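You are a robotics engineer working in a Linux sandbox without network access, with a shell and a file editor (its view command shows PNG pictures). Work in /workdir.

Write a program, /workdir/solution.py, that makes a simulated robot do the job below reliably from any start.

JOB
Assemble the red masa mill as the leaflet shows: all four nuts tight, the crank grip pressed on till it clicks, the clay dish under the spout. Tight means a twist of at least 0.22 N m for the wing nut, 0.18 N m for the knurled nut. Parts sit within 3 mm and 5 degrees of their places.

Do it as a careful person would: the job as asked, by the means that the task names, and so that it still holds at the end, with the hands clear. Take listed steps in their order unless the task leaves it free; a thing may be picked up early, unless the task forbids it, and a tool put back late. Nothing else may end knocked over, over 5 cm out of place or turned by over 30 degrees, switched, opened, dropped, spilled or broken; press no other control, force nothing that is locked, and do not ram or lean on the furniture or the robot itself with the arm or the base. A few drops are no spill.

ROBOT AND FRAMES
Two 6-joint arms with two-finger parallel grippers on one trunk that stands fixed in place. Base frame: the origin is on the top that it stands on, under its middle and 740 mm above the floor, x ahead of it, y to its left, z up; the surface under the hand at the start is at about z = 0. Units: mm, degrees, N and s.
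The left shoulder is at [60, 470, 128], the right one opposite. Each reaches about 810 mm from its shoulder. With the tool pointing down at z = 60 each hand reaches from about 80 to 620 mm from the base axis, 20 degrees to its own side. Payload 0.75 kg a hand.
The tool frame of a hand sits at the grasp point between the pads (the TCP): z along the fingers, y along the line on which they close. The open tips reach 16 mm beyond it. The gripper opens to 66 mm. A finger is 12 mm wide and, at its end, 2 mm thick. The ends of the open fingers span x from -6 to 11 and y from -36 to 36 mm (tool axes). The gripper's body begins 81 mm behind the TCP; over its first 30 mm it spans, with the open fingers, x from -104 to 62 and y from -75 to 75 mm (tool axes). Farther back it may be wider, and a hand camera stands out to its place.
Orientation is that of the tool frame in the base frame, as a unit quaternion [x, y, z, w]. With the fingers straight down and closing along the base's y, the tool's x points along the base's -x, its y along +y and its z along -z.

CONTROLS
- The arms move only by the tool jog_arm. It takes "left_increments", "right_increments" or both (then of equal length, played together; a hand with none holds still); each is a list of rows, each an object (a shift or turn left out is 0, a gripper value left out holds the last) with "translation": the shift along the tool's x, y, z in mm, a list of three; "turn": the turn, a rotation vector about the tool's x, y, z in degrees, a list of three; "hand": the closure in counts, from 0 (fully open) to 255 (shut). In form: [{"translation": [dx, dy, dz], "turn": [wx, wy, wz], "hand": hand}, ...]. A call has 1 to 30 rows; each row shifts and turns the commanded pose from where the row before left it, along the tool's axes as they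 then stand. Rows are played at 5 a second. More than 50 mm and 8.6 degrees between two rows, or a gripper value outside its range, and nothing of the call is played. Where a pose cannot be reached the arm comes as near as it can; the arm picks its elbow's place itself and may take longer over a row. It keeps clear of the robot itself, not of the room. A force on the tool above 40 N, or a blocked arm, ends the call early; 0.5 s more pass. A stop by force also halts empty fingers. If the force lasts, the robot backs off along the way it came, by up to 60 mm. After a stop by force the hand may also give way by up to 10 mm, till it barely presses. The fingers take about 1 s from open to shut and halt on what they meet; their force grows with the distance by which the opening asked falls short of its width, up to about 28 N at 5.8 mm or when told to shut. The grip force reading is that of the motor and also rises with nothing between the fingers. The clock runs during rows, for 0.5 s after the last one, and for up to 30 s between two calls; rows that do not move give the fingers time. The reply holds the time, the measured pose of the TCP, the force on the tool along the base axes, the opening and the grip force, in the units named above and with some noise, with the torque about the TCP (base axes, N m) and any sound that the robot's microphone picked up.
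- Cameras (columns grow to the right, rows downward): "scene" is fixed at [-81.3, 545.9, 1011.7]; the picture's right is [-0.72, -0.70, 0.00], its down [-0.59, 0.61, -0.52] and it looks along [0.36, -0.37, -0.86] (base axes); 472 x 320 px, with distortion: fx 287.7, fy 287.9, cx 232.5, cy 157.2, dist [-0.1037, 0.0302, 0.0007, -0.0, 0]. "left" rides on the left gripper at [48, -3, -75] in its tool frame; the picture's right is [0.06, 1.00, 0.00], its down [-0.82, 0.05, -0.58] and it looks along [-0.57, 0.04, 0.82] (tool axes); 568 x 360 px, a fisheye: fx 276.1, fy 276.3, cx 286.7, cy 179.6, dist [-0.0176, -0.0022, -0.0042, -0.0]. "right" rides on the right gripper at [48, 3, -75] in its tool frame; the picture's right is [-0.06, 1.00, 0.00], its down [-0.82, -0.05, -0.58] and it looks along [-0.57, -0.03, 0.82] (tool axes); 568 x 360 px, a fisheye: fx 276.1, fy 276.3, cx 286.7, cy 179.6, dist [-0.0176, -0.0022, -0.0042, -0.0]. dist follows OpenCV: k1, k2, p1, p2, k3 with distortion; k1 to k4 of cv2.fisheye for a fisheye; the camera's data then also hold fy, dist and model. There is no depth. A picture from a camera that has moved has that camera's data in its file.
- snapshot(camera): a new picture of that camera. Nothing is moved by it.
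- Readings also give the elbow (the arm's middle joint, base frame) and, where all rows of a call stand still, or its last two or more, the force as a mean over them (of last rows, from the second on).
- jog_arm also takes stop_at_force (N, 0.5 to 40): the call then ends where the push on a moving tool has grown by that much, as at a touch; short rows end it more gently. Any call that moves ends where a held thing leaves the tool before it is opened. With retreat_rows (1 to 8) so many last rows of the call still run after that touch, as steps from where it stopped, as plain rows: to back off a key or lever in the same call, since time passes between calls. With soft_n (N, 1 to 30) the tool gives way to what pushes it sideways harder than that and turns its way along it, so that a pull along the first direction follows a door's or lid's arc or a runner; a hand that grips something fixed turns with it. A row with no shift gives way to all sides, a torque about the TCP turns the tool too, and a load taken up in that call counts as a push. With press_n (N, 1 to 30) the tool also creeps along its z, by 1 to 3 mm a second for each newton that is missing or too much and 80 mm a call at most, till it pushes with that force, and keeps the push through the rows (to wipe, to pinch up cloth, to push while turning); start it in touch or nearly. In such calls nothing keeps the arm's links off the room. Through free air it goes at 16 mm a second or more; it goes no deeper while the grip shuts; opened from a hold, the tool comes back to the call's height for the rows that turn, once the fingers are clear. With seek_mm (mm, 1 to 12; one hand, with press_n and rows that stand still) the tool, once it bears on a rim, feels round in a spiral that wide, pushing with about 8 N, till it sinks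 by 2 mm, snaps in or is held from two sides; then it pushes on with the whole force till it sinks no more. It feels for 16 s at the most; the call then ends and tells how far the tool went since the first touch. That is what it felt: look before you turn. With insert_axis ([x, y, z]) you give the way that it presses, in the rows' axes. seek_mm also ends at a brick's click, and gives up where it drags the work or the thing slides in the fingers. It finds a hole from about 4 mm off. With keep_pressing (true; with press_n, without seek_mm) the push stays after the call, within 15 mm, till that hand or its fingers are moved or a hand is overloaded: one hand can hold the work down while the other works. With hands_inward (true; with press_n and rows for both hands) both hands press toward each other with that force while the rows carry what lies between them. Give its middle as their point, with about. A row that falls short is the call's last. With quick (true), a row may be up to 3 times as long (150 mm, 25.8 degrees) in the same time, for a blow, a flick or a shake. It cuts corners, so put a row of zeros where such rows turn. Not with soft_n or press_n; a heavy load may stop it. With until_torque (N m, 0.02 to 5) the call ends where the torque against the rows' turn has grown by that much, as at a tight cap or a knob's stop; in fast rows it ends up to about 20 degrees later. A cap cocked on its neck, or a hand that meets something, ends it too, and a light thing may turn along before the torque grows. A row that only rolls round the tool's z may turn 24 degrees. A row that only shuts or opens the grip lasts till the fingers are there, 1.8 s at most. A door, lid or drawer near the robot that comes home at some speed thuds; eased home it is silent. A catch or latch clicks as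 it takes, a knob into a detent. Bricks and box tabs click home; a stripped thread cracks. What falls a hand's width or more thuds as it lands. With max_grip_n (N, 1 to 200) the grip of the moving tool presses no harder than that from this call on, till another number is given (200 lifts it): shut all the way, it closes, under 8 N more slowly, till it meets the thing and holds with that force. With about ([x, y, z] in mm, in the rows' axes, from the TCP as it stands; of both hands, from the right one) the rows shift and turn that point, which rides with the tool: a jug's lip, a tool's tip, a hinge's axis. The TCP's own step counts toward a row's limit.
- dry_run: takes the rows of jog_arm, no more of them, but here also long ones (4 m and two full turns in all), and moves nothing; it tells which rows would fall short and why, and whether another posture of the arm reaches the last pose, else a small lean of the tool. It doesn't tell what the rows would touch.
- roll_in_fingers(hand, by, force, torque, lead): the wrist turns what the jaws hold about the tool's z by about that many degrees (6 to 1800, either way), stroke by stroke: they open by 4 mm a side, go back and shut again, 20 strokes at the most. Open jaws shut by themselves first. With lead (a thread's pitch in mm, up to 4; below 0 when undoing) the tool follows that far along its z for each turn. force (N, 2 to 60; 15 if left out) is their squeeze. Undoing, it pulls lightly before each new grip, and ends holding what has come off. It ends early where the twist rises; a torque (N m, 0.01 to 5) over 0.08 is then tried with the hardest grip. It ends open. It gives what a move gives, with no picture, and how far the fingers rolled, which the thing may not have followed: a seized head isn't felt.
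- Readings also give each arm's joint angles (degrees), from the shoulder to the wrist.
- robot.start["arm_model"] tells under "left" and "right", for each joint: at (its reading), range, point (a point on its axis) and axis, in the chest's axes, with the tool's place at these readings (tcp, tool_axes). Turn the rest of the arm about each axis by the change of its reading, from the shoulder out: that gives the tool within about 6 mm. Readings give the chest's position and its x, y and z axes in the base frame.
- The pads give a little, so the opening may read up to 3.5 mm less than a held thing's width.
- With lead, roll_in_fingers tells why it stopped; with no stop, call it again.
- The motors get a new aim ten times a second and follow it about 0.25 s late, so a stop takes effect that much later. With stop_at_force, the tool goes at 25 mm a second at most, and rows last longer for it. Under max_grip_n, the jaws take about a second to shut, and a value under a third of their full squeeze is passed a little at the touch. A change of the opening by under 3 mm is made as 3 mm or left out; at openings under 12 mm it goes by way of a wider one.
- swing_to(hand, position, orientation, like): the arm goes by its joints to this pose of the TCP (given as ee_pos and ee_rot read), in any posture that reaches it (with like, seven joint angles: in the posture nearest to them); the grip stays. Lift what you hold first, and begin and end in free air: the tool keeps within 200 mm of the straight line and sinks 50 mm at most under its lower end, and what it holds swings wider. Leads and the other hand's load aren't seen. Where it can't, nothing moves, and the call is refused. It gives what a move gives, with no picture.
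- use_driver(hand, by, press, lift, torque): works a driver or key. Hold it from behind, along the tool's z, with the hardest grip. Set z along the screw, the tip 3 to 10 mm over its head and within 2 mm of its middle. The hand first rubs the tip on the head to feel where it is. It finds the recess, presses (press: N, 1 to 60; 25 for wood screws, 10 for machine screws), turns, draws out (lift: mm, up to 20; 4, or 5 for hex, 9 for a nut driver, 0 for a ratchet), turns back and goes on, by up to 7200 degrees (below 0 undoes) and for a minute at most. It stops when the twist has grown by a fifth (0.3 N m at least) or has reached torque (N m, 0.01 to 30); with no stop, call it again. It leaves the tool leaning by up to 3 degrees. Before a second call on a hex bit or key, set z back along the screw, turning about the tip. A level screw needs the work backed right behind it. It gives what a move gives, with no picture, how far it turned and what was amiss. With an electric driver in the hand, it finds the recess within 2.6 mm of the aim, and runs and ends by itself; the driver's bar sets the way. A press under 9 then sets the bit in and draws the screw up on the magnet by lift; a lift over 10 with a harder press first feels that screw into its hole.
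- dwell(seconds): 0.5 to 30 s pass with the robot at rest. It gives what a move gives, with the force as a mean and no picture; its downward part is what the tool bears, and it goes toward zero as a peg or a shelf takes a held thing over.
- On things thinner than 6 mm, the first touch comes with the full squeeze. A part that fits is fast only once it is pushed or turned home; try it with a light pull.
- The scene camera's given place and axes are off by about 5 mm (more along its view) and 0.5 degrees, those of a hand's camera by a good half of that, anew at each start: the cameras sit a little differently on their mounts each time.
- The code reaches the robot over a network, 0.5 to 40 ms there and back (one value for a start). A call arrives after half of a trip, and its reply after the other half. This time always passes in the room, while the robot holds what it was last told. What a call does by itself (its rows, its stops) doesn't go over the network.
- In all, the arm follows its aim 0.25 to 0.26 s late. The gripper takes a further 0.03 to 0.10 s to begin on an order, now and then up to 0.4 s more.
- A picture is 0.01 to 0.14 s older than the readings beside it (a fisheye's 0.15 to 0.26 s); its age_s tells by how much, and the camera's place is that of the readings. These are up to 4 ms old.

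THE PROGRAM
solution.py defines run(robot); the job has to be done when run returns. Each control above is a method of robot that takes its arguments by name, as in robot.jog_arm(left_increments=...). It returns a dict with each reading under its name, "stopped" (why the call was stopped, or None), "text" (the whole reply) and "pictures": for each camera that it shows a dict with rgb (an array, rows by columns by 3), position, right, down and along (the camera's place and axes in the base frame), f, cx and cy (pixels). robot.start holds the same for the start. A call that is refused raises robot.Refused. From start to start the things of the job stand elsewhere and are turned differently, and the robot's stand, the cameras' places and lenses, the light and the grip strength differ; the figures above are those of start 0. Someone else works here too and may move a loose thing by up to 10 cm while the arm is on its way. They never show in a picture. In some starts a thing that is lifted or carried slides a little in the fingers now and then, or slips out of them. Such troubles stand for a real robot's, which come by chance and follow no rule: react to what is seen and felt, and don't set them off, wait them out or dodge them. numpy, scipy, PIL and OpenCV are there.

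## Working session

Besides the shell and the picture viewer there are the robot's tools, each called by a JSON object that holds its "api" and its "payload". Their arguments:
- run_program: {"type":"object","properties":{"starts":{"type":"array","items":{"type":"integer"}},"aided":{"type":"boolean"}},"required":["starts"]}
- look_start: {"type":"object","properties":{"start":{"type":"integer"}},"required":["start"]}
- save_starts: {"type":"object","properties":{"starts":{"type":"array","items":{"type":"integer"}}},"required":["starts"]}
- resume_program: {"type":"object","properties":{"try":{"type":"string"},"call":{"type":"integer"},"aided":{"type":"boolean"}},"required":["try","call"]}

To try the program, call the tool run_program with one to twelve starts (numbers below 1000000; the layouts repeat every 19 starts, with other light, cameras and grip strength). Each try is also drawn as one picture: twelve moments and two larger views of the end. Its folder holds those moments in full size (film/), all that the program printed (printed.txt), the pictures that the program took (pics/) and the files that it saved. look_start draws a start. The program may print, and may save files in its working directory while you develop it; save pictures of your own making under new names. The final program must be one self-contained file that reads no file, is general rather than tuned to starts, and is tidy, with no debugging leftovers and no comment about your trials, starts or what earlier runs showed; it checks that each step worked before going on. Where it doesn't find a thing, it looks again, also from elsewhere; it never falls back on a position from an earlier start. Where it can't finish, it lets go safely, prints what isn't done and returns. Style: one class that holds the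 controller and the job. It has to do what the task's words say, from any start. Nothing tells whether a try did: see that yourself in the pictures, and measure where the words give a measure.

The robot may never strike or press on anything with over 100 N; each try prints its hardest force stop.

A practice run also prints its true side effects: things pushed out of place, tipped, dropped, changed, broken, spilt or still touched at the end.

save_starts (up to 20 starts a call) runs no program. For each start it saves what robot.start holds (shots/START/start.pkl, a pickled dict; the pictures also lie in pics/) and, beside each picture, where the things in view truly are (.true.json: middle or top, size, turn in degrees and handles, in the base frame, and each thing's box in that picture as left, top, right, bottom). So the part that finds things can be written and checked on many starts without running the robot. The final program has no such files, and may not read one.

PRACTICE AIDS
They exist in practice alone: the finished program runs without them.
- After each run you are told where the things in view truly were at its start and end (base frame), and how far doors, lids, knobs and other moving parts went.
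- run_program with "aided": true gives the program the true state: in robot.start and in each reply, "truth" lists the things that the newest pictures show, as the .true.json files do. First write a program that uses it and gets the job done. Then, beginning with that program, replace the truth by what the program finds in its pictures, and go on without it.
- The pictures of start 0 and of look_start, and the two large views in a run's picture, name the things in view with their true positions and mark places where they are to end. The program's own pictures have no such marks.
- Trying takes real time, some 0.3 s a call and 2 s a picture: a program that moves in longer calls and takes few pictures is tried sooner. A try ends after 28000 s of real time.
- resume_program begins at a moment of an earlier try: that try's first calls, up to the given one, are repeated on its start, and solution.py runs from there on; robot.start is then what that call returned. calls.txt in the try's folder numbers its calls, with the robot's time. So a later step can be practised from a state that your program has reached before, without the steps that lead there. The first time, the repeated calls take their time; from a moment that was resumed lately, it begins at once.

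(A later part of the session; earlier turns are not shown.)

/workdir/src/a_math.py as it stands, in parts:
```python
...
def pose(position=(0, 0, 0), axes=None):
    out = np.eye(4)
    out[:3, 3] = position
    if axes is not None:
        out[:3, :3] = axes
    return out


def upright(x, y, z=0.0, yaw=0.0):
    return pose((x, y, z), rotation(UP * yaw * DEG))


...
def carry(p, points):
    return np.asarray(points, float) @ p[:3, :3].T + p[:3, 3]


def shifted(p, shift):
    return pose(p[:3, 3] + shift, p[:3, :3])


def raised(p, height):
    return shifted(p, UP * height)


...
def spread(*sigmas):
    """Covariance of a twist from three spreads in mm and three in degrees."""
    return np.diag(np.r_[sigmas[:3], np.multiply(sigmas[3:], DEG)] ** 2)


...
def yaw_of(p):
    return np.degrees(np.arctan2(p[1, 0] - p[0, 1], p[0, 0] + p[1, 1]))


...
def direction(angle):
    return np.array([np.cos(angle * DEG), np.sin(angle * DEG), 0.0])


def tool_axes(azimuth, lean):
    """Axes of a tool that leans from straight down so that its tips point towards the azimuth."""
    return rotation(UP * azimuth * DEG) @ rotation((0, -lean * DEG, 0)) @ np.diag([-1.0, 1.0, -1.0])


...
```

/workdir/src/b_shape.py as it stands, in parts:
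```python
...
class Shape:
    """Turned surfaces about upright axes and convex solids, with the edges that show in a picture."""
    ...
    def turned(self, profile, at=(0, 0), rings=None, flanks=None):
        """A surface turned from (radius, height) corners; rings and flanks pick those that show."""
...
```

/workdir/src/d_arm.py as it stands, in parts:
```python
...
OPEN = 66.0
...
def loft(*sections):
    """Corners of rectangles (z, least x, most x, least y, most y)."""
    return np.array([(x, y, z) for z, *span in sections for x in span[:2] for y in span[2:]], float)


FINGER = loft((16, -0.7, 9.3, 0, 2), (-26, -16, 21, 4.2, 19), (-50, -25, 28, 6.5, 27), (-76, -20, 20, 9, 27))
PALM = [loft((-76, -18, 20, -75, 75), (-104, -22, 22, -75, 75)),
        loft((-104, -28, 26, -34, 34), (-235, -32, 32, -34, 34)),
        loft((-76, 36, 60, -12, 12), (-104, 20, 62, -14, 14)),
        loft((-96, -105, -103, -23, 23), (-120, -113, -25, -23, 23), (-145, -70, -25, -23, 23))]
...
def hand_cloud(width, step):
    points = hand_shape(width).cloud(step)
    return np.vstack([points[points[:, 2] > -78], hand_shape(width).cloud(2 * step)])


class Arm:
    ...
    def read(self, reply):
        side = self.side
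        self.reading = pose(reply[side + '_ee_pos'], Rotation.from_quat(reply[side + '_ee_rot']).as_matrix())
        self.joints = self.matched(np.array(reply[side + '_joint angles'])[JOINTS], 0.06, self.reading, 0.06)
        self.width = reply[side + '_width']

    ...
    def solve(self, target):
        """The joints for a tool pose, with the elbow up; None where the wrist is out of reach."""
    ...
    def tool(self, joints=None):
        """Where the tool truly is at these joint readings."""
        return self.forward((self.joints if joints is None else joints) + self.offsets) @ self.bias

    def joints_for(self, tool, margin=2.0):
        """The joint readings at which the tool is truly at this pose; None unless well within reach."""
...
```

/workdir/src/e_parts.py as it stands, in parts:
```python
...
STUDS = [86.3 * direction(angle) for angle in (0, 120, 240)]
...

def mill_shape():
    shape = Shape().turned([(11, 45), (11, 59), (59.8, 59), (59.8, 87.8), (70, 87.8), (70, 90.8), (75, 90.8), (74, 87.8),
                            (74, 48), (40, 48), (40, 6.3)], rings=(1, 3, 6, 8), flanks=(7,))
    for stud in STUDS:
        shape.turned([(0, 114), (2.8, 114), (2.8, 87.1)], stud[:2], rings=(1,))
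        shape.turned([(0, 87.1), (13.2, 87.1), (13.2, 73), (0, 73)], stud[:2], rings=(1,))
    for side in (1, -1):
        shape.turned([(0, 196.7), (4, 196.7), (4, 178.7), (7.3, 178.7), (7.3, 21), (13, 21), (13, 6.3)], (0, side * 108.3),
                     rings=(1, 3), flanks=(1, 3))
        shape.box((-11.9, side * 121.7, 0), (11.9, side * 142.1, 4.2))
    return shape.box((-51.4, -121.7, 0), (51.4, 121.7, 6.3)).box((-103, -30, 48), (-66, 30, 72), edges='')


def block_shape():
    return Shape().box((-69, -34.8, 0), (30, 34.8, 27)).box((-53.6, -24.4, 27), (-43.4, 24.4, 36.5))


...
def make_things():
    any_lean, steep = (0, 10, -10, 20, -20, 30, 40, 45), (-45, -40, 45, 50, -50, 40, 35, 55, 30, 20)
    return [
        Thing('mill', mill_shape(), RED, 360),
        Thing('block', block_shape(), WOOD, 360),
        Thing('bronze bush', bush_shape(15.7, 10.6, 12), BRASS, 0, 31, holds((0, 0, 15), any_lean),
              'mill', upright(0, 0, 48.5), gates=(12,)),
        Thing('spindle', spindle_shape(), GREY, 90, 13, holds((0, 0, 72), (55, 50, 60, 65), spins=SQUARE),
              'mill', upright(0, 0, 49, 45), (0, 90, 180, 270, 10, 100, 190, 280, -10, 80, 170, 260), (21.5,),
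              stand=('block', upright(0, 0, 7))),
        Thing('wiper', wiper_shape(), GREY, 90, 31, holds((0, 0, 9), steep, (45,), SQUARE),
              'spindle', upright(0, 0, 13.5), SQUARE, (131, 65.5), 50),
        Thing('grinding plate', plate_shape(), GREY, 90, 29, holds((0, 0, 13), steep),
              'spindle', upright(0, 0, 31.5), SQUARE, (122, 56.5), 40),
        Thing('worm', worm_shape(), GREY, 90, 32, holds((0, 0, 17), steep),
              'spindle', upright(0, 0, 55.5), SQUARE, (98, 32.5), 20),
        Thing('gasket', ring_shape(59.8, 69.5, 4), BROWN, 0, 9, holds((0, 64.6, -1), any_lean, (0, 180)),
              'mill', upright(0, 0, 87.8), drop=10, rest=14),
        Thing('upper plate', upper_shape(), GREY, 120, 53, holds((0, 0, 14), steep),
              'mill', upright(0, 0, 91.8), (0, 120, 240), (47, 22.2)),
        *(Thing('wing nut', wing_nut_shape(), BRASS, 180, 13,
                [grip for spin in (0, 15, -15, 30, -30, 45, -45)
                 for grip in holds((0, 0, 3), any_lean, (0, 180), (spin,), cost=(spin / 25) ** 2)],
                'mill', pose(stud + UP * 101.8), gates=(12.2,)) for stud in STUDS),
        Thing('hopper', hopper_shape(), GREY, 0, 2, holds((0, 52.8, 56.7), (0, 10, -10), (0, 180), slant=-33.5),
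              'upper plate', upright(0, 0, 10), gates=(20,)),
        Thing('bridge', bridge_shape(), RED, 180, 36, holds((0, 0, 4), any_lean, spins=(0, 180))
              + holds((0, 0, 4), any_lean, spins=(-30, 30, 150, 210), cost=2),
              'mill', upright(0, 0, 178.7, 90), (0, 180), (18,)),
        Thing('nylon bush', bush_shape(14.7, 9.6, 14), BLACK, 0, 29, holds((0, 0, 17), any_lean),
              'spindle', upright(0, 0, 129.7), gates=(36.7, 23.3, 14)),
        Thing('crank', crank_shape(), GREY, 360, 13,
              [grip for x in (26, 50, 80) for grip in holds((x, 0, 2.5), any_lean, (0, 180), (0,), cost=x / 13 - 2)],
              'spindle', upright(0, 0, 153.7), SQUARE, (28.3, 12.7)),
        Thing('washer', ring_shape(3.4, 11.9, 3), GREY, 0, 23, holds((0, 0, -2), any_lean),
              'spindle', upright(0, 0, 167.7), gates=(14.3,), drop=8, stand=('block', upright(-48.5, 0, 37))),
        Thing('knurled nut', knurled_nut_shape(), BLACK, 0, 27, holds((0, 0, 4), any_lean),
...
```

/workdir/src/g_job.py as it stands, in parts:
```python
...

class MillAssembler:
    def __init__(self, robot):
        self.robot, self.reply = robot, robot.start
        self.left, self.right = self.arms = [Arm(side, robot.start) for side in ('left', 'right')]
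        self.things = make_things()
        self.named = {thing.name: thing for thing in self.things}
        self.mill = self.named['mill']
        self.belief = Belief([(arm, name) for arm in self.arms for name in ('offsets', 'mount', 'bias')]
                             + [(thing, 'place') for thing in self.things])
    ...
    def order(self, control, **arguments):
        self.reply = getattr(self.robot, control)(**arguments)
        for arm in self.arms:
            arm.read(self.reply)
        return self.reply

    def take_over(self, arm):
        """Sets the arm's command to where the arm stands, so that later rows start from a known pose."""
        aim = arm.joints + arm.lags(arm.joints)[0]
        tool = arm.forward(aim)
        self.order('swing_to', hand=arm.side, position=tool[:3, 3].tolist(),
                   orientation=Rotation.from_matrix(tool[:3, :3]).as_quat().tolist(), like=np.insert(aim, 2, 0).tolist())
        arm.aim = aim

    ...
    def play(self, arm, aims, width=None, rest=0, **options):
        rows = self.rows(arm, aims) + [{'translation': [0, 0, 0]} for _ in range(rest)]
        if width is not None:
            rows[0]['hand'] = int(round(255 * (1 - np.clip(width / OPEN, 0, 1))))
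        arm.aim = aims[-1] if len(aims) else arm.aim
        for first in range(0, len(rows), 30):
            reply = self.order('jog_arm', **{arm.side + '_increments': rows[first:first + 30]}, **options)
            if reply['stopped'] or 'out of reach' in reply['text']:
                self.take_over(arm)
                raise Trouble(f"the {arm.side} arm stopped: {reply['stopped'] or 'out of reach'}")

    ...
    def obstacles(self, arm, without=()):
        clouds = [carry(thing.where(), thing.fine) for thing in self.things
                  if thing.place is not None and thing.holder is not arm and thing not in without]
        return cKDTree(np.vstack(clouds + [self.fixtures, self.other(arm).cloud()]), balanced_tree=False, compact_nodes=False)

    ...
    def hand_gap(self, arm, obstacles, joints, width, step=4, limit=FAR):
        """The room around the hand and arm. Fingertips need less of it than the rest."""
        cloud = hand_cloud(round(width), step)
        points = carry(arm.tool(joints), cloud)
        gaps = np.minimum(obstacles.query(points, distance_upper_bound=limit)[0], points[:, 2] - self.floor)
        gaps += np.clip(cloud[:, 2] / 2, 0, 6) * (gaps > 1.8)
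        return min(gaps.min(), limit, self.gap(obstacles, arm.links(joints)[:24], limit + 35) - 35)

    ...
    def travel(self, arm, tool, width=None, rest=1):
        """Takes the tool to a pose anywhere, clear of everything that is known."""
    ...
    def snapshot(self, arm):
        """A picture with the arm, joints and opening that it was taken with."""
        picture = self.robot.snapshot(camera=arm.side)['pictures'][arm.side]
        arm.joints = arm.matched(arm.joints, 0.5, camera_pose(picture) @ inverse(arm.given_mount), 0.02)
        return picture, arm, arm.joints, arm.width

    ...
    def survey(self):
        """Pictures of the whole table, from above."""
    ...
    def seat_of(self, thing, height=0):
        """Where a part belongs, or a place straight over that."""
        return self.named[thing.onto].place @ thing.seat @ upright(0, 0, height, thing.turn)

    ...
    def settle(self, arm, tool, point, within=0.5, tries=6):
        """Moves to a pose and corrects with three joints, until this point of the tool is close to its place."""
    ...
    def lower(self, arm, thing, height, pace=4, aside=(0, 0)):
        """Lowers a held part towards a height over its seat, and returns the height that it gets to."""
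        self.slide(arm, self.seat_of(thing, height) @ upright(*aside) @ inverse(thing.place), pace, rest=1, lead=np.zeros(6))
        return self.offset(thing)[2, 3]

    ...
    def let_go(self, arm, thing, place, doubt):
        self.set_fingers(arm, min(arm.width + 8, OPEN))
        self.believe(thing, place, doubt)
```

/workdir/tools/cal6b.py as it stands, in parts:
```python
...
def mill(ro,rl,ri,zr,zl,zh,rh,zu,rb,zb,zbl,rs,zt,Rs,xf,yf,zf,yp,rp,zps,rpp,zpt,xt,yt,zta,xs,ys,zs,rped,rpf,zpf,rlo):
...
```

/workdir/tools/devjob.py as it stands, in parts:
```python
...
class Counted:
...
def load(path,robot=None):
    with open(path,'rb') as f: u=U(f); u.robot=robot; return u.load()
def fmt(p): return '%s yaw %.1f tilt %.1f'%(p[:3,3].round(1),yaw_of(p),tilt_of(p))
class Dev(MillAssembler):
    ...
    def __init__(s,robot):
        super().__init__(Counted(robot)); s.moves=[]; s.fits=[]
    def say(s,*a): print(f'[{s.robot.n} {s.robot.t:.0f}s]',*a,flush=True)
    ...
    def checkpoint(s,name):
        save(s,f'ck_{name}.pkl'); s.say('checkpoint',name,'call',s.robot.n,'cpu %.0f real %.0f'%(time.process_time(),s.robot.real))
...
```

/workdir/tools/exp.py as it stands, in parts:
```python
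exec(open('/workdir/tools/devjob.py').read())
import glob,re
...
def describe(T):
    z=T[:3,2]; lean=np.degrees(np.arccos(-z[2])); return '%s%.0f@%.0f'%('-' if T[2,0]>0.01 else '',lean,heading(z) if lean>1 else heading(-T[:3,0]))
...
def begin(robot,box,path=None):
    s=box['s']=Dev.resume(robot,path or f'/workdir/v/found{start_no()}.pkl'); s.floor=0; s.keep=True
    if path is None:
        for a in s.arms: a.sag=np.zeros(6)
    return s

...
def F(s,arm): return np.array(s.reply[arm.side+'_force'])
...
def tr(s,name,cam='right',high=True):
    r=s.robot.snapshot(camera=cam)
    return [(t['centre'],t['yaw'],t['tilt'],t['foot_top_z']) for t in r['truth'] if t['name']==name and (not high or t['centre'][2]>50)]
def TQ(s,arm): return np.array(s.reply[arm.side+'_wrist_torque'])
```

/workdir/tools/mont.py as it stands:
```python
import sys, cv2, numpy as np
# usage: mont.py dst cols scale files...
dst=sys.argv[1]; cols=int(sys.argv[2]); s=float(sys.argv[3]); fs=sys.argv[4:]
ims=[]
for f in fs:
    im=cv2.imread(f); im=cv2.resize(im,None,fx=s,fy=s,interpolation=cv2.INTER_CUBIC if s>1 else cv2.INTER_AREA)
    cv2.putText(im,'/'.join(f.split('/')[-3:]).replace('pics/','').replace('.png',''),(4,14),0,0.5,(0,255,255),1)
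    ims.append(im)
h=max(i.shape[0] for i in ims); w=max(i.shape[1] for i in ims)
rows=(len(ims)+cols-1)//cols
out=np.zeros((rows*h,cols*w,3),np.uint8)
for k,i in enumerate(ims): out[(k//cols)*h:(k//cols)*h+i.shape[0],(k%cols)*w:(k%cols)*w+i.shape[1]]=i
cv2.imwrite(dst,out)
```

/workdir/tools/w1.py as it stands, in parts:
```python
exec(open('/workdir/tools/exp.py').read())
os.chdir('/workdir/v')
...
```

View /workdir/runs/030_start4/film.png

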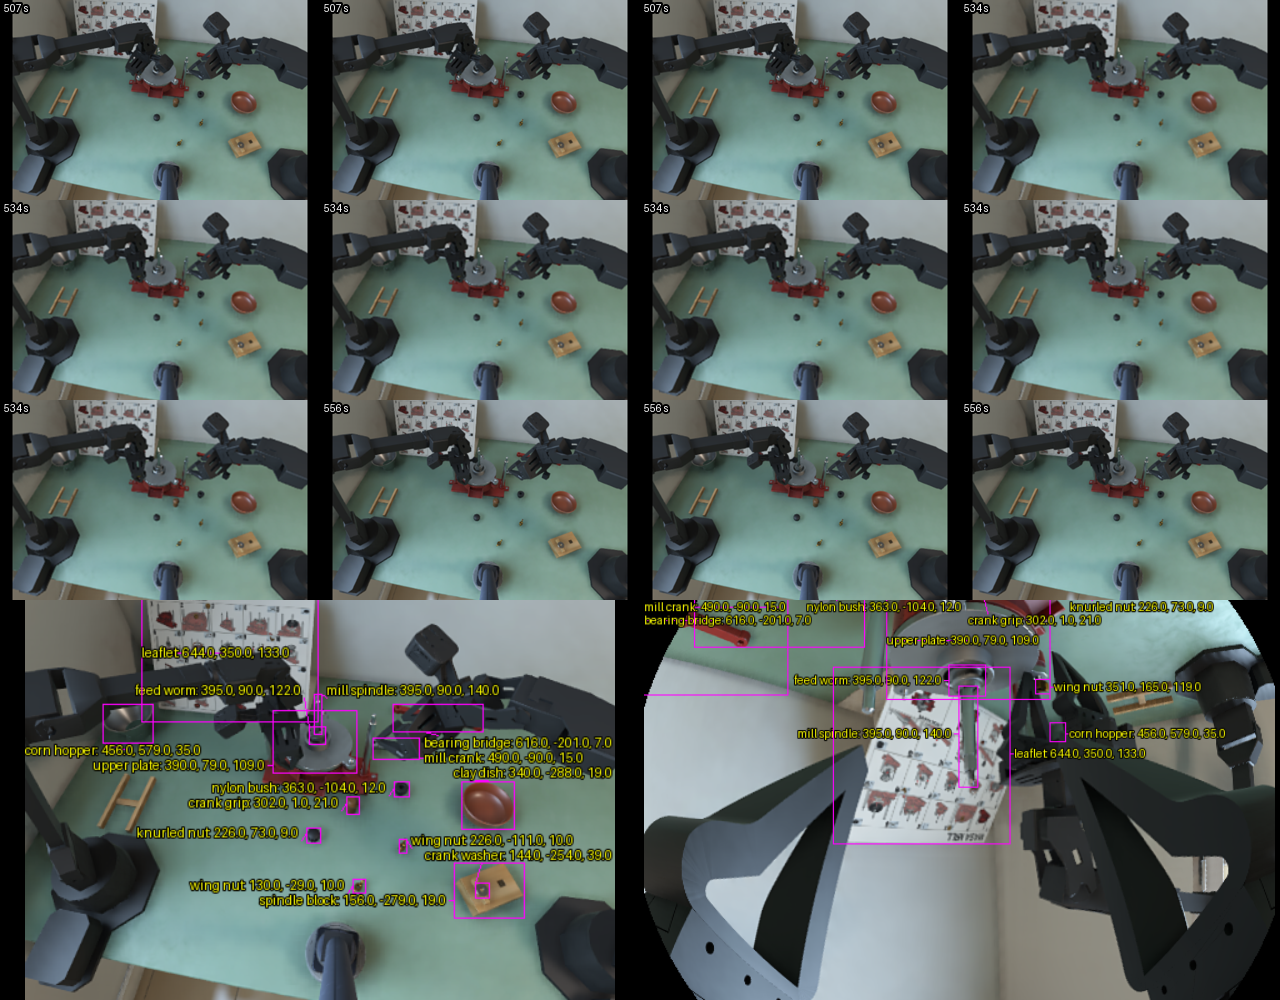

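```bash
cd /workdir
python - <<'EOF'
p='src/e_parts.py'; t=open(p).read()
a=t.index("def mill_shape"); b=t.index("def block_shape")
t=t[:a]+'''def mill_shape():
    shape = Shape().turned([(11, 47), (11, 61), (59.8, 61), (59.8, 89.8), (70, 89.8), (70, 92.8), (75, 92.8), (74, 89.8),
                            (74, 50), (40, 50), (40, 8.2)], rings=(1, 3, 6, 8), flanks=(7,))
    for stud in STUDS:
        shape.turned([(0, 116), (2.8, 116), (2.8, 89.1)], stud[:2], rings=(1,))
        shape.turned([(0, 89.1), (13.2, 89.1), (13.2, 75), (0, 75)], stud[:2], rings=(1,))
    for side in (1, -1):
        shape.turned([(0, 198.7), (4, 198.7), (4, 180.7), (7.3, 180.7), (7.3, 23), (13, 23), (13, 8.2)], (0, side * 108.3),
                     rings=(1, 3), flanks=(1, 3))
        shape.box((-11.9, side * 121.7, 0), (11.9, side * 142.1, 6.1))
    return shape.box((-51.4, -121.7, 0), (51.4, 121.7, 8.2)).box((-103, -30, 50), (-66, 30, 74), edges='')


'''+t[b:]
for x,y in [("upright(0, 0, 48.5)","upright(0, 0, 49)"),("upright(0, 0, 87.8), drop","upright(0, 0, 90), drop"),("upright(0, 0, 91.8)","upright(0, 0, 94)"),("UP * 101.8","UP * 104"),("upright(0, 0, 178.7, 90)","upright(0, 0, 180.7, 90)"),
 ("upright(0, 0, 13.5)","upright(0, 0, 14)"),("upright(0, 0, 31.5)","upright(0, 0, 32)"),("upright(0, 0, 55.5)","upright(0, 0, 56)")]:
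    assert x in t,x; t=t.replace(x,y)
open(p,'w').write(t)
p='tools/exp.py'; t=open(p).read()
t=t.replace("    if path is None:\n","    if not getattr(s,'newmill',0): s.mill.place=raised(s.mill.place,-2); s.newmill=1\n    if path is None:\n")
open(p,'w').write(t)
p='tools/devjob.py'; t=open(p).read()
t=t.replace("s.moves=[]; s.fits=[]","s.moves=[]; s.fits=[]; s.newmill=1")
open(p,'w').write(t)
EOF
cat > tools/w2.py <<'EOF'
exec(open('/workdir/tools/exp.py').read())
os.chdir('/workdir/v')
s=load('/workdir/runs/028_start4/ck_nutover.pkl',Counted(type('R',(),dict(start={},Refused=None))))
for a,b in zip(s.things,make_things()): a.shape,a.fine,a.coarse,a.seat=b.shape,b.fine,b.coarse,b.seat
L,R=s.arms; R.joints=R.joints_for(pose(R.shoulder*(1,1,0)+260*direction(15)+UP*290,tool_axes(15,20)))
s.mill.place=raised(s.mill.place,-2)
for dx,dy in ((0,0),(16,-8),(-35,45)):
  for th in s.things:
    if th.place is not None and th.name in('mill','spindle','upper plate','worm','gasket','wiper','grinding plate','bronze bush'): th.place=shifted(th.place,(dx,dy,0))
  ob=s.obstacles(L)
  for stud in STUDS:
    p=carry(s.mill.place,stud+UP*(104+11.5)); out=[]; t=time.time()
    for lean in (0,5,10,15,20):
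      for az in range(0,360,30) if lean else (0,):
        j=L.joints_for(pose(p,tool_axes(az,lean))@pose((0,0,-12)),-200) 
        j=L.solve(pose(p,tool_axes(az,lean))@pose((0,0,-12)))
        if j is None or j[2]<30: continue
        j=j-L.offsets
        rolls=np.arange(-170,171,10); free=[s.hand_gap(L,ob,np.r_[j[:5],a],40,4,10)>5 for a in rolls]
        best=(0,0); run=0
        for a,f in zip(rolls,free):
            run=run+1 if f else 0
            best=max(best,((run-1)*10,a))
        out.append((best[0],lean,az,best[1],round(j[2])))
    print(p.round(),'%.0fs'%(time.time()-t))
    for lean in (0,5,10,15,20): print('   ',[tuple(map(int,o)) for o in sorted([o for o in out if o[1]==lean],reverse=True)[:3]])
  for th in s.things:
    if th.place is not None and th.name in('mill','spindle','upper plate','worm','gasket','wiper','grinding plate','bronze bush'): th.place=shifted(th.place,(-dx,-dy,0))
EOF
python tools/w2.py; for i in $(seq 0 18); do python - <<EOF
import pickle
exec(open('/workdir/tools/devjob.py').read())
s=load('/workdir/v/found$i.pkl',None); print($i,s.mill.place[:2,3].round(),round(yaw_of(s.mill.place),1),end='; ')
EOF
done
```

```text
[480.  94. 113.] 1s
    [(50, 0, 0, 30, 31)]
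    [(130, 5, 240, 20, 34), (50, 5, 330, 30, 45), (50, 5, 30, 30, 36)]
    [(110, 10, 270, 10, 49), (60, 10, 30, 40, 40), (50, 10, 240, -60, 37)]
    [(100, 15, 270, 0, 55), (90, 15, 240, -80, 40), (40, 15, 300, 120, 63)]
    [(60, 20, 270, 150, 61), (60, 20, 240, -90, 43), (30, 20, 300, -140, 70)]
[350. 168. 113.] 2s
    [(30, 0, 0, 130, 92)]
    [(90, 5, 0, 130, 95), (80, 5, 330, 120, 96), (80, 5, 300, 120, 96)]
    [(150, 10, 0, 170, 98), (90, 10, 330, 120, 101), (80, 10, 300, 110, 101)]
    [(340, 15, 0, 170, 102), (170, 15, 30, 0, 95), (110, 15, 330, 130, 105)]
    [(340, 20, 330, 170, 110), (340, 20, 0, 170, 105), (140, 20, 30, 10, 96)]
[351.  19. 114.] 1s
    [(20, 0, 0, 0, 50)]
    [(90, 5, 60, 70, 45), (90, 5, 30, 70, 50), (90, 5, 0, 70, 55)]
    [(260, 10, 330, 90, 65), (170, 10, 0, 90, 59), (130, 10, 300, -10, 67)]
    [(340, 15, 0, 170, 64), (250, 15, 330, 80, 71), (100, 15, 30, 90, 51)]
    [(340, 20, 30, 170, 51), (340, 20, 0, 170, 68), (110, 20, 330, 50, 77)]
[496.  86. 113.] 0s
    []
    [(50, 5, 330, 30, 32), (40, 5, 300, -70, 31)]
    [(40, 10, 330, 30, 46), (30, 10, 300, 20, 45), (30, 10, 270, -70, 37)]
    [(30, 15, 330, 30, 56), (20, 15, 300, -150, 55), (20, 15, 270, -80, 46)]
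    [(30, 20, 300, -140, 63), (30, 20, 270, -140, 53), (20, 20, 330, 30, 64)]
[366. 160. 113.] 2s
    [(30, 0, 0, 130, 87)]
    [(90, 5, 330, 120, 92), (90, 5, 0, 130, 91), (80, 5, 300, 120, 92)]
    [(150, 10, 30, -20, 90), (150, 10, 0, 170, 94), (90, 10, 330, 120, 97)]
    [(340, 15, 0, 170, 98), (160, 15, 30, -10, 91), (110, 15, 330, 130, 102)]
    [(340, 20, 330, 170, 106), (340, 20, 0, 170, 101), (160, 20, 30, 10, 92)]
[367.  11. 114.] 1s
    [(20, 0, 0, 0, 40)]
    [(90, 5, 60, 70, 34), (90, 5, 30, 70, 41), (90, 5, 0, 70, 47)]
    [(220, 10, 330, 80, 59), (160, 10, 0, 80, 52), (130, 10, 300, -10, 60)]
    [(340, 15, 0, 170, 57), (250, 15, 330, 80, 66), (160, 15, 30, 90, 43)]
    [(340, 20, 30, 170, 43), (340, 20, 0, 170, 62), (110, 20, 330, 50, 72)]
[445. 139. 113.] 1s
    [(130, 0, 0, 110, 63)]
    [(140, 5, 150, 20, 55), (140, 5, 120, 20, 56), (130, 5, 330, 110, 70)]
    [(190, 10, 270, 170, 72), (180, 10, 150, 10, 46), (170, 10, 210, 0, 58)]
    [(300, 15, 90, 170, 47), (190, 15, 120, 20, 37), (180, 15, 150, 10, 35)]
    [(170, 20, 180, 0, 34), (150, 20, 240, -20, 68), (150, 20, 210, -20, 53)]
[315. 213. 113.] 1s
    [(30, 0, 0, 130, 106)]
    [(90, 5, 300, 120, 110), (90, 5, 0, 130, 108), (80, 5, 330, 120, 110)]
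    [(160, 10, 30, -10, 108), (150, 10, 0, 170, 111), (90, 10, 330, 120, 114)]
    [(340, 15, 0, 170, 114), (170, 15, 30, 0, 109), (110, 15, 330, 130, 118)]
    [(340, 20, 330, 170, 122), (340, 20, 0, 170, 117), (130, 20, 30, 10, 110)]
[316.  64. 114.] 2s
    [(20, 0, 0, 0, 73)]
    [(90, 5, 30, 70, 74), (90, 5, 0, 70, 77), (80, 5, 90, 70, 68)]
    [(250, 10, 330, 90, 84), (180, 10, 0, 100, 80), (120, 10, 300, -10, 85)]
    [(340, 15, 0, 170, 83), (140, 15, 330, 80, 89), (100, 15, 30, 90, 74)]
    [(340, 20, 30, 170, 74), (340, 20, 0, 170, 86), (110, 20, 330, 50, 94)]
0 [394.  94.] 0.6; 1 [388.  90.] 0.1; 2 [394.  94.] 0.8; 3 [392.  93.] 0.9; 4 [394.  94.] 0.3; 5 [400.  87.] -0.5; 6 [398.  89.] -0.1; 7 [398.  86.] -0.5; 8 [398.  88.] -0.7; 9 [398.  88.] -0.6; 10 [404.  91.] 0.2; 11 [394.  89.] -0.5; 12 [390.  88.] 0.0; 13 [394.  92.] 0.3; 14 [397.  90.] 0.0; 15 [401.  88.] -0.6; 16 [387.  93.] 0.5; 17 [393.  91.] 0.1; 18 [394.  91.] 0.0; 
```

```bash
cd /workdir; python - <<'EOF'
p='src/d_arm.py'; t=open(p).read()
t=t.replace("(-76, -20, 20, 9, 27))","(-81, -20, 20, 9, 27))").replace("loft((-76, -18, 20, -75, 75)","loft((-81, -18, 20, -75, 75)").replace("loft((-76, 36, 60, -12, 12)","loft((-78, 36, 60, -12, 12)")
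t=t.replace("points[:, 2] > -78]","points[:, 2] > -83]")
open(p,'w').write(t)
p='src/g_job.py'; t=open(p).read()
t+='''
    # Screwing ----------------------------------------------------------------------------------

    def wrench_posture(self, arm, nut, point, width):
        """A posture with the fingers around a point in which the wrist can roll far: its joints and the stroke."""
        obstacles, rolls, best = self.obstacles(arm, [nut]), np.arange(-170, 171, 10), (-np.inf, None, 0)
        for lean, azimuth in [(0, 0), *itertools.product(range(4, 25, 4), range(0, 360, 15))]:
            joints = arm.joints_for(pose(point, tool_axes(azimuth, lean)) @ pose((0, 0, -12)), 1)
            if joints is None or 170 - 3 * lean < best[0]:
                continue
            stroke = -10
            for roll in rolls:
                joints = np.r_[joints[:5], roll]
                stroke = min(stroke + 10, 170) if self.hand_gap(arm, obstacles, joints, width, 4, 10) > 5 else -10
                best = max(best, (stroke - 3 * lean - 20 * (37 / joints[2]) ** 4, joints, stroke), key=lambda option: option[0])
        return best[1:]

    def roll(self, arm, width, angle, step, **options):
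        """Sets the fingers, then turns the wrist alone; True if the call was stopped."""
        count = int(np.ceil(abs(angle) / step))
        rows = [{'hand': closure(width)}] + [{'turn': [0, 0, -angle / count]} for _ in range(count)]
        arm.aim = arm.aim + (0, 0, 0, 0, 0, angle)
        return self.order('jog_arm', **{arm.side + '_increments': rows}, **options)['stopped']
'''
t=t.replace("int(round(255 * (1 - np.clip(width / OPEN, 0, 1))))","closure(width)")
t=t.replace('''class MillAssembler:''','''def closure(width):
    return int(round(255 * (1 - np.clip(width / OPEN, 0, 1))))


class MillAssembler:''')
open(p,'w').write(t)
EOF
cat > solution.py <<'EOF'
exec(open('/workdir/tools/exp.py').read(),globals())
@guard
def run(robot,box):
    s=begin(robot,box,'/workdir/runs/028_start4/ck_nutover.pkl')
    L,R=s.arms; arm=L; th=arm.load; th.seat=pose(STUDS[1]+UP*104)
    def st(t,pic=True): s.say(t,[(x[1],x[3][0]) for x in tr(s,'wing nut')] if pic else '',F(s,L),TQ(s,L),'w',L.width,'q6 %.1f'%L.joints[5],'lag',(L.aim-L.joints)[5].round(1))
    s.lower(arm,th,4); s.let_go(arm,th,s.seat_of(th,6),spread(.5,.5,1,.3,.3,2)); st('let go')
    p=s.seat_of(th,11.5)[:3,3]
    q,S=s.wrench_posture(arm,th,p,42); T=arm.tool(q); s.say(q,S,describe(T))
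    s.travel(arm,T@pose((0,0,-25)),42); s.settle(arm,T,np.array([0,0,12.]))
    st('there'); s.checkpoint('drive')
    for i in range(16):
        r=s.roll(arm,0,-S,24,max_grip_n=8,until_torque=0.15); st('fwd')
        if r: s.say(r); s.checkpoint('stop'); break
        s.roll(arm,42,S,24)
EOF
```

```text
(no output)
```

{"api": "resume_program", "payload": {"try": "028_start4", "call": 328, "aided": true}}

```text
start 4: the program ran to its end; ended at 526 s after 10 calls; force stops 0; side effects: mill wing nut0 is still touched; picture: runs/031_start4/film.png
truly, at the start (base frame, mm): bronze bush middle [342.0, -54.0, 11.0], turned -79.0 degrees; mill spindle middle [166.0, -300.0, 98.0], turned -64.0 degrees; masa wiper middle [247.0, 170.0, 9.0], turned -13.0 degrees; grinding plate middle [284.0, 328.0, 12.0], turned -93.0 degrees; corn hopper middle [456.0, 579.0, 35.0], turned -81.0 degrees; feed worm middle [304.0, -121.0, 17.0], turned -96.0 degrees; ring gasket middle [243.0, 505.0, 16.0], turned -89.0 degrees; upper plate middle [452.0, 352.0, 15.0], turned -90.0 degrees; bearing bridge middle [616.0, -201.0, 7.0], turned -98.0 degrees; nylon bush middle [363.0, -104.0, 12.0], turned -92.0 degrees; mill crank middle [490.0, -90.0, 15.0], turned -96.0 degrees; crank washer middle [144.0, -256.0, 39.0], turned -64.0 degrees; clay dish middle [340.0, -288.0, 19.0], turned -94.0 degrees; wing nut middle [187.0, -24.0, 10.0], turned -51.0 degrees; wing nut middle [130.0, -29.0, 10.0], turned -34.0 degrees; wing nut middle [226.0, -111.0, 10.0], turned -18.0 degrees
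truly, at the end (base frame, mm): mill spindle middle [395.0, 90.0, 140.0], turned 120.0 degrees; corn hopper middle [456.0, 579.0, 35.0], turned -81.0 degrees; feed worm middle [395.0, 90.0, 122.0], turned -61.0 degrees; upper plate middle [389.0, 79.0, 109.0], turned 150.0 degrees; bearing bridge middle [616.0, -201.0, 7.0], turned -98.0 degrees; nylon bush middle [363.0, -104.0, 12.0], turned -92.0 degrees; mill crank middle [490.0, -90.0, 15.0], turned -96.0 degrees; crank washer middle [144.0, -254.0, 39.0], turned -64.0 degrees; clay dish middle [340.0, -288.0, 19.0], turned -94.0 degrees; wing nut middle [351.0, 165.0, 119.0], turned -131.0 degrees; wing nut middle [130.0, -29.0, 10.0], turned -34.0 degrees; wing nut middle [226.0, -111.0, 10.0], turned -18.0 degrees; knurled nut middle [226.0, 73.0, 9.0], turned -86.0 degrees; crank grip middle [302.0, 1.0, 21.0], turned -106.0 degrees; leaflet middle [644.0, 350.0, 133.0], turned -90.0 degrees; spindle block middle [156.0, -279.0, 19.0], turned -64.0 degrees
[1 510s]   lower 4 [-0.1 -0.4 17.9 -0.1 -0.1 -0.1] -> [ 0.8  1.1  6.2  0.1 -0.4  0.3] [-1.2  2.6  9.2]
[3 510s] let go [(-133.0, 110.0)] [0.3 0.3 1.8] [ 0.13  0.07 -0.03] w 20.6 q6 -56.9 lag -0.1
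[3 510s] [ 49.76   8.38  99.78  -6.37  63.61 -10.  ] 160 12@-0
[8 522s] there [(-133.0, 110.0)] [ 0.2 -0.7  1.8] [0.09 0.11 0.02] w 41.6 q6 -9.8 lag 0.2
[8 522s] checkpoint drive call 8 cpu 5 real 20
[10 526s] fwd [(-131.0, 110.0)] [-0.3  0.8 -0.6] [ 0.03 -0.02  0.06] w 15.0 q6 -73.2 lag -96.5
[10 526s] stopped in row 4 (left hand): the held thing left the tool; the commanded pose is now the measured one
[10 526s] checkpoint stop call 10 cpu 5 real 26
```

```bash
cd /workdir; python - <<'EOF'
p='src/g_job.py'; t=open(p).read()
t=t.replace("""        return self.order('jog_arm', **{arm.side + '_increments': rows}, **options)['stopped']
""","""        stopped = self.order('jog_arm', **{arm.side + '_increments': rows}, **options)['stopped']
        if stopped:
            self.take_over(arm)
        return stopped
""")
open(p,'w').write(t)
EOF
cat > solution.py <<'EOF'
exec(open('/workdir/tools/exp.py').read(),globals())
@guard
def run(robot,box):
    s=begin(robot,box,'/workdir/runs/031_start4/ck_drive.pkl')
    L,R=s.arms; arm=L; S=160; q=L.joints
    def st(t,pic=True): s.say(t,[(x[1],x[3][0]) for x in tr(s,'wing nut')] if pic else '',F(s,L),TQ(s,L),'w',L.width,'q6 %.1f'%L.joints[5],'lag',(L.aim-L.joints)[5].round(1))
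    for i in range(18):
        s.checkpoint('s%d'%i) if i>6 else 0
        r=s.roll(arm,0,-S,16,max_grip_n=200,until_torque=0.3); st('fwd')
        if r: s.say(r); s.checkpoint('stop'); break
        s.roll(arm,42,S,24)
EOF
```

```text
(no output)
```

{"api": "resume_program", "payload": {"try": "031_start4", "call": 336, "aided": true}}

```text
start 4: the program ran to its end; ended at 602 s after 42 calls; force stops 0; side effects: mill wing nut0 is still touched; picture: runs/032_start4/film.png
truly, at the start (base frame, mm): bronze bush middle [342.0, -54.0, 11.0], turned -79.0 degrees; mill spindle middle [166.0, -300.0, 98.0], turned -64.0 degrees; masa wiper middle [247.0, 170.0, 9.0], turned -13.0 degrees; grinding plate middle [284.0, 328.0, 12.0], turned -93.0 degrees; corn hopper middle [456.0, 579.0, 35.0], turned -81.0 degrees; feed worm middle [304.0, -121.0, 17.0], turned -96.0 degrees; ring gasket middle [243.0, 505.0, 16.0], turned -89.0 degrees; upper plate middle [452.0, 352.0, 15.0], turned -90.0 degrees; bearing bridge middle [616.0, -201.0, 7.0], turned -98.0 degrees; nylon bush middle [363.0, -104.0, 12.0], turned -92.0 degrees; mill crank middle [490.0, -90.0, 15.0], turned -96.0 degrees; crank washer middle [144.0, -256.0, 39.0], turned -64.0 degrees; clay dish middle [340.0, -288.0, 19.0], turned -94.0 degrees; wing nut middle [187.0, -24.0, 10.0], turned -51.0 degrees; wing nut middle [130.0, -29.0, 10.0], turned -34.0 degrees; wing nut middle [226.0, -111.0, 10.0], turned -18.0 degrees
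truly, at the end (base frame, mm): mill spindle middle [395.0, 90.0, 140.0], turned 120.0 degrees; corn hopper middle [456.0, 579.0, 35.0], turned -81.0 degrees; feed worm middle [395.0, 90.0, 122.0], turned -61.0 degrees; ring gasket middle [396.0, 91.0, 92.0], turned 161.0 degrees; upper plate middle [388.0, 80.0, 113.0], turned 150.0 degrees; bearing bridge middle [616.0, -201.0, 7.0], turned -98.0 degrees; nylon bush middle [363.0, -104.0, 12.0], turned -92.0 degrees; mill crank middle [490.0, -90.0, 15.0], turned -96.0 degrees; crank washer middle [144.0, -254.0, 39.0], turned -64.0 degrees; clay dish middle [340.0, -288.0, 19.0], turned -94.0 degrees; wing nut middle [351.0, 165.0, 113.0], turned -5.0 degrees; wing nut middle [130.0, -29.0, 10.0], turned -34.0 degrees; wing nut middle [226.0, -111.0, 10.0], turned -18.0 degrees; knurled nut middle [226.0, 73.0, 9.0], turned -86.0 degrees; crank grip middle [302.0, 1.0, 21.0], turned -106.0 degrees; leaflet middle [644.0, 350.0, 133.0], turned -90.0 degrees
[2 526s] fwd [(121.0, 110.0)] [ 4.6 -4.1 -0.4] [-0.35  0.06 -0.01] w 12.9 q6 -168.9 lag -0.7
[5 531s] fwd [(-21.0, 109.0)] [ 2.5 -1.4  0.2] [-0.3   0.1   0.05] w 12.9 q6 -169.0 lag -0.7
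[8 537s] fwd [(160.0, 109.0)] [ 1.1 -0.6  0.5] [-0.3   0.2   0.05] w 12.9 q6 -168.5 lag -1.2
[11 543s] fwd [(-21.0, 108.0)] [ 2.5 -1.2  0.2] [-0.24  0.24  0.03] w 12.9 q6 -168.8 lag -0.9
[14 549s] fwd [(160.0, 108.0)] [ 3.3 -1.6 -0.4] [-0.16  0.25  0.02] w 12.9 q6 -168.8 lag -0.9
[17 554s] fwd [(-20.0, 107.0)] [ 0.5 -0.3  1.1] [-0.31  0.14  0.05] w 13.3 q6 -169.0 lag -0.7
[20 560s] fwd [(160.0, 107.0)] [ 1.1 -1.3  0.6] [-0.21  0.26  0.07] w 13.3 q6 -168.6 lag -1.0
[21 563s] checkpoint s7 call 21 cpu 1 real 61
[23 566s] fwd [(-21.0, 106.0)] [ 0.8 -0.7  1.7] [-0.21  0.17  0.05] w 12.9 q6 -168.8 lag -0.8
[24 569s] checkpoint s8 call 24 cpu 1 real 70
[26 572s] fwd [(160.0, 106.0)] [0.5 0.7 0.7] [-0.2   0.26  0.04] w 13.3 q6 -168.4 lag -1.2
[27 574s] checkpoint s9 call 27 cpu 1 real 80
[29 578s] fwd [(-20.0, 105.0)] [ 1.4 -1.5  0.8] [-0.25  0.26  0.02] w 13.3 q6 -168.2 lag -1.4
[30 580s] checkpoint s10 call 30 cpu 1 real 93
[32 584s] fwd [(160.0, 105.0)] [0.9 1.4 3.1] [-0.16  0.26  0.06] w 13.3 q6 -168.7 lag -1.0
[33 586s] checkpoint s11 call 33 cpu 1 real 104
[35 589s] fwd [(-20.0, 104.0)] [ 0.8 -0.9  3.2] [-0.2   0.24  0.06] w 13.3 q6 -168.4 lag -1.2
[36 592s] checkpoint s12 call 36 cpu 1 real 114
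[38 595s] fwd [(161.0, 104.0)] [-0.4  0.5  5.9] [-0.26  0.28  0.12] w 12.9 q6 -167.8 lag -1.8
[39 598s] checkpoint s13 call 39 cpu 1 real 122
[42 602s] fwd [(-5.0, 103.0)] [ 4.9 -2.9 -4. ] [-0.24  0.05  0.05] w 13.3 q6 -158.1 lag -0.4
[42 602s] stopped in row 11 (left hand): the torque grew by the amount asked; the commanded pose is now the measured one
[42 602s] checkpoint stop call 42 cpu 1 real 129
```

```bash
cd /workdir; cat > solution.py <<'EOF'
exec(open('/workdir/tools/exp.py').read(),globals())
@guard
def run(robot,box):
    s=begin(robot,box,'/workdir/runs/032_start4/ck_s12.pkl')
    L,R=s.arms; arm=L; S=160; q=L.joints
    def st(t,pic=True):
        r=s.robot.snapshot(camera='right')
        s.say([(t['centre'][2],t['yaw'],t['tilt']) for t in r['truth'] if t['name'] in('wing nut','upper plate') and t['centre'][2]>50],'T %.2f'%(-TQ(s,L)@L.tool()[:3,2]),'w',L.width,'q6 %.1f'%L.joints[5],'lag',(L.aim-L.joints)[5].round(1))
    for i in range(3):
        for k in range(5):
            r=s.roll(arm,0,-32,8); st('fwd')
            if r or abs((L.aim-L.joints)[5])>9: s.say(r); return
        s.roll(arm,42,S,24); st('open')
EOF
```

```text
(no output)
```

{"api": "resume_program", "payload": {"try": "032_start4", "call": 372, "aided": true}}

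```text
start 4: the program ran to its end; ended at 618 s after 29 calls; force stops 0; side effects: none; picture: runs/033_start4/film.png
truly, at the start (base frame, mm): bronze bush middle [342.0, -54.0, 11.0], turned -79.0 degrees; mill spindle middle [166.0, -300.0, 98.0], turned -64.0 degrees; masa wiper middle [247.0, 170.0, 9.0], turned -13.0 degrees; grinding plate middle [284.0, 328.0, 12.0], turned -93.0 degrees; corn hopper middle [456.0, 579.0, 35.0], turned -81.0 degrees; feed worm middle [304.0, -121.0, 17.0], turned -96.0 degrees; ring gasket middle [243.0, 505.0, 16.0], turned -89.0 degrees; upper plate middle [452.0, 352.0, 15.0], turned -90.0 degrees; bearing bridge middle [616.0, -201.0, 7.0], turned -98.0 degrees; nylon bush middle [363.0, -104.0, 12.0], turned -92.0 degrees; mill crank middle [490.0, -90.0, 15.0], turned -96.0 degrees; crank washer middle [144.0, -256.0, 39.0], turned -64.0 degrees; clay dish middle [340.0, -288.0, 19.0], turned -94.0 degrees; wing nut middle [187.0, -24.0, 10.0], turned -51.0 degrees; wing nut middle [130.0, -29.0, 10.0], turned -34.0 degrees; wing nut middle [226.0, -111.0, 10.0], turned -18.0 degrees
truly, at the end (base frame, mm): mill spindle middle [395.0, 90.0, 140.0], turned 120.0 degrees; corn hopper middle [456.0, 579.0, 35.0], turned -81.0 degrees; feed worm middle [395.0, 90.0, 122.0], turned -61.0 degrees; ring gasket middle [396.0, 91.0, 92.0], turned 161.0 degrees; upper plate middle [388.0, 80.0, 113.0], turned 150.0 degrees; bearing bridge middle [616.0, -201.0, 7.0], turned -98.0 degrees; nylon bush middle [363.0, -104.0, 12.0], turned -92.0 degrees; mill crank middle [490.0, -90.0, 15.0], turned -96.0 degrees; crank washer middle [144.0, -254.0, 39.0], turned -64.0 degrees; clay dish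 middle [340.0, -288.0, 19.0], turned -94.0 degrees; wing nut middle [351.0, 165.0, 113.0], turned 1.0 degrees; wing nut middle [130.0, -29.0, 10.0], turned -34.0 degrees; wing nut middle [226.0, -111.0, 10.0], turned -18.0 degrees; knurled nut middle [226.0, 73.0, 9.0], turned -86.0 degrees; crank grip middle [302.0, 1.0, 21.0], turned -106.0 degrees; leaflet middle [644.0, 350.0, 133.0], turned -90.0 degrees
[2 594s] [(109.0, 149.0, 0), (114.0, -73.0, 0)] T -0.01 w 13.6 q6 -40.9 lag -0.7
[4 596s] [(109.0, 149.0, 0), (114.0, -106.0, 0)] T 0.03 w 13.3 q6 -73.0 lag -0.7
[6 598s] [(109.0, 149.0, 0), (113.0, -137.0, 0)] T 0.04 w 12.6 q6 -104.7 lag -0.9
[8 599s] [(109.0, 149.0, 0), (113.0, -168.0, 0)] T 0.12 w 12.6 q6 -136.5 lag -1.1
[10 601s] [(110.0, 150.0, 1), (113.0, 160.0, 0)] T 0.09 w 12.9 q6 -168.7 lag -0.9
[12 604s] [(110.0, 150.0, 1), (113.0, 160.0, 0)] T -0.02 w 42.0 q6 -10.3 lag 0.7
[14 606s] [(111.0, 150.0, 1), (113.0, 109.0, 0)] T 0.08 w 13.6 q6 -41.0 lag -0.6
[16 607s] [(111.0, 150.0, 2), (113.0, 76.0, 0)] T 0.06 w 13.3 q6 -72.8 lag -0.8
[18 609s] [(112.0, 150.0, 2), (113.0, 44.0, 0)] T 0.06 w 12.6 q6 -105.0 lag -0.6
[20 610s] [(112.0, 150.0, 3), (113.0, 13.0, 0)] T 0.15 w 12.6 q6 -136.3 lag -1.4
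[22 612s] [(113.0, 150.0, 3), (113.0, -4.0, 0)] T 0.83 w 15.0 q6 -166.0 lag -3.6
[24 615s] [(113.0, 150.0, 3), (113.0, -4.0, 0)] T -0.00 w 42.0 q6 -9.9 lag 0.2
[26 617s] [(113.0, 150.0, 3), (113.0, 1.0, 0)] T 0.03 w 5.2 q6 -40.8 lag -0.8
[29 618s] [(113.0, 150.0, 3), (113.0, 1.0, 0)] T -0.00 w 0.0 q6 -41.5 lag 0.1
[29 618s] stopped in row 1 (left hand): the held thing left the tool; the commanded pose is now the measured one
```

```bash
cd /workdir; cat > tools/w2.py <<'EOF'
exec(open('/workdir/tools/exp.py').read())
os.chdir('/workdir/v')
s=load('/workdir/runs/031_start4/ck_drive.pkl',Counted(type('R',(),dict(start={},Refused=None))))
L,R=s.arms; R.joints=R.joints_for(pose(R.shoulder*(1,1,0)+260*direction(15)+UP*290,tool_axes(15,20)))
ob=s.obstacles(L,[t for t in s.things if t.name=='wing nut'])
print(fmt(s.named['spindle'].place))
for stud in STUDS[:1]:
    p=carry(s.mill.place,stud+UP*(104+11.5))
    for lean in (0,4,8,12,16,20):
      for az in range(225,400,15) if lean else (0,):
        j=L.solve(pose(p,tool_axes(az,lean))@pose((0,0,-12)))
        if j is None or j[2]<30: continue
        j=j-L.offsets
        g=[s.hand_gap(L,ob,np.r_[j[:5],a],40,4,10) for a in np.arange(-170,171,10)]
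        if sum(x>5 for x in g)>17: print('%2d %3d e%2d '%(lean,az,j[2]),''.join('%d'%min(max(x,0),9) for x in g))
EOF
python tools/w2.py
```

```text
[394.1  93.2  48.7] yaw 124.7 tilt 0.0
 0   0 e30  99111299998355399999921113188455499
 4 240 e33  99321299999799698999232212329699798
 4 255 e36  99411199999677599999121312259577599
 4 270 e39  99522199999555499999210122279466499
 8 240 e36  99822499999967656993122102169865557
 8 255 e41  99811289999979769994312311269979769
 8 270 e45  99811259999867579992110211399767689
12 255 e45  99911179998566648952221011289545648
12 270 e51  99911119999768769932113210699768789
16 270 e56  99941139987888989612212221597888879
20 270 e60  99972118717898898121221113988887832
```

```bash
cd /workdir; python - <<'EOF'
import json,glob
for n in range(19):
    for f in sorted(glob.glob(f'shots/{n}/pics/*.true.json')):
        t=json.load(open(f)); t=t['things'] if isinstance(t,dict) else t
        x=[a for a in t if a['name']=='leaflet']
        if x: print(n,x[0]); break
import pickle
exec(open('/workdir/tools/devjob.py').read())
for f in sorted(glob.glob('runs/*/survey.pkl')):
    s,shots,truth=load(f,None)
    for sh in [truth]:
        x=[a for a in (truth.values() if isinstance(truth,dict) else truth) if a['name']=='leaflet']
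        if x: print(f,x[0])
EOF
```

```text
(no output)
```

```bash
cd /workdir; grep -rl leaflet runs/*/pics/*.json shots 2>/dev/null | head; ls runs/033_start4/pics | head -5; python tools/mont.py v/a.png 4 0.7 shots/{0,3,5,8,10,13,16,17}/pics/000_scene.png
```

```text
429_right.json
429_right.png
431_right.json
431_right.png
433_right.json
```

View /workdir/v/a.png

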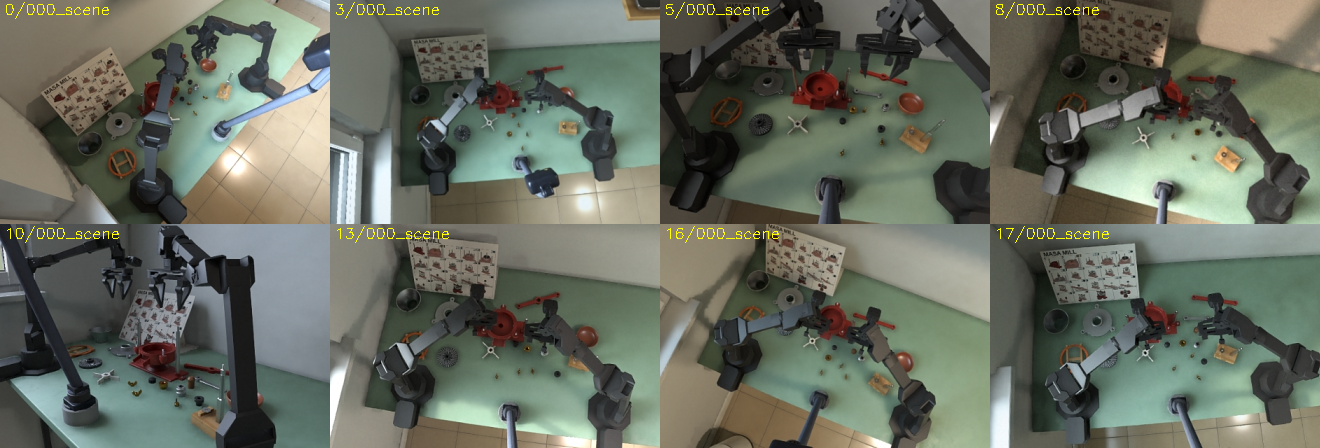

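```bash
cd /workdir; cat > solution.py <<'EOF'
def run(robot):
    for t in robot.snapshot(camera='right')['truth']:
        if t['name'] in ('leaflet','ring gasket','upper plate','wing nut'): print(t)
EOF
```

```text
(no output)
```

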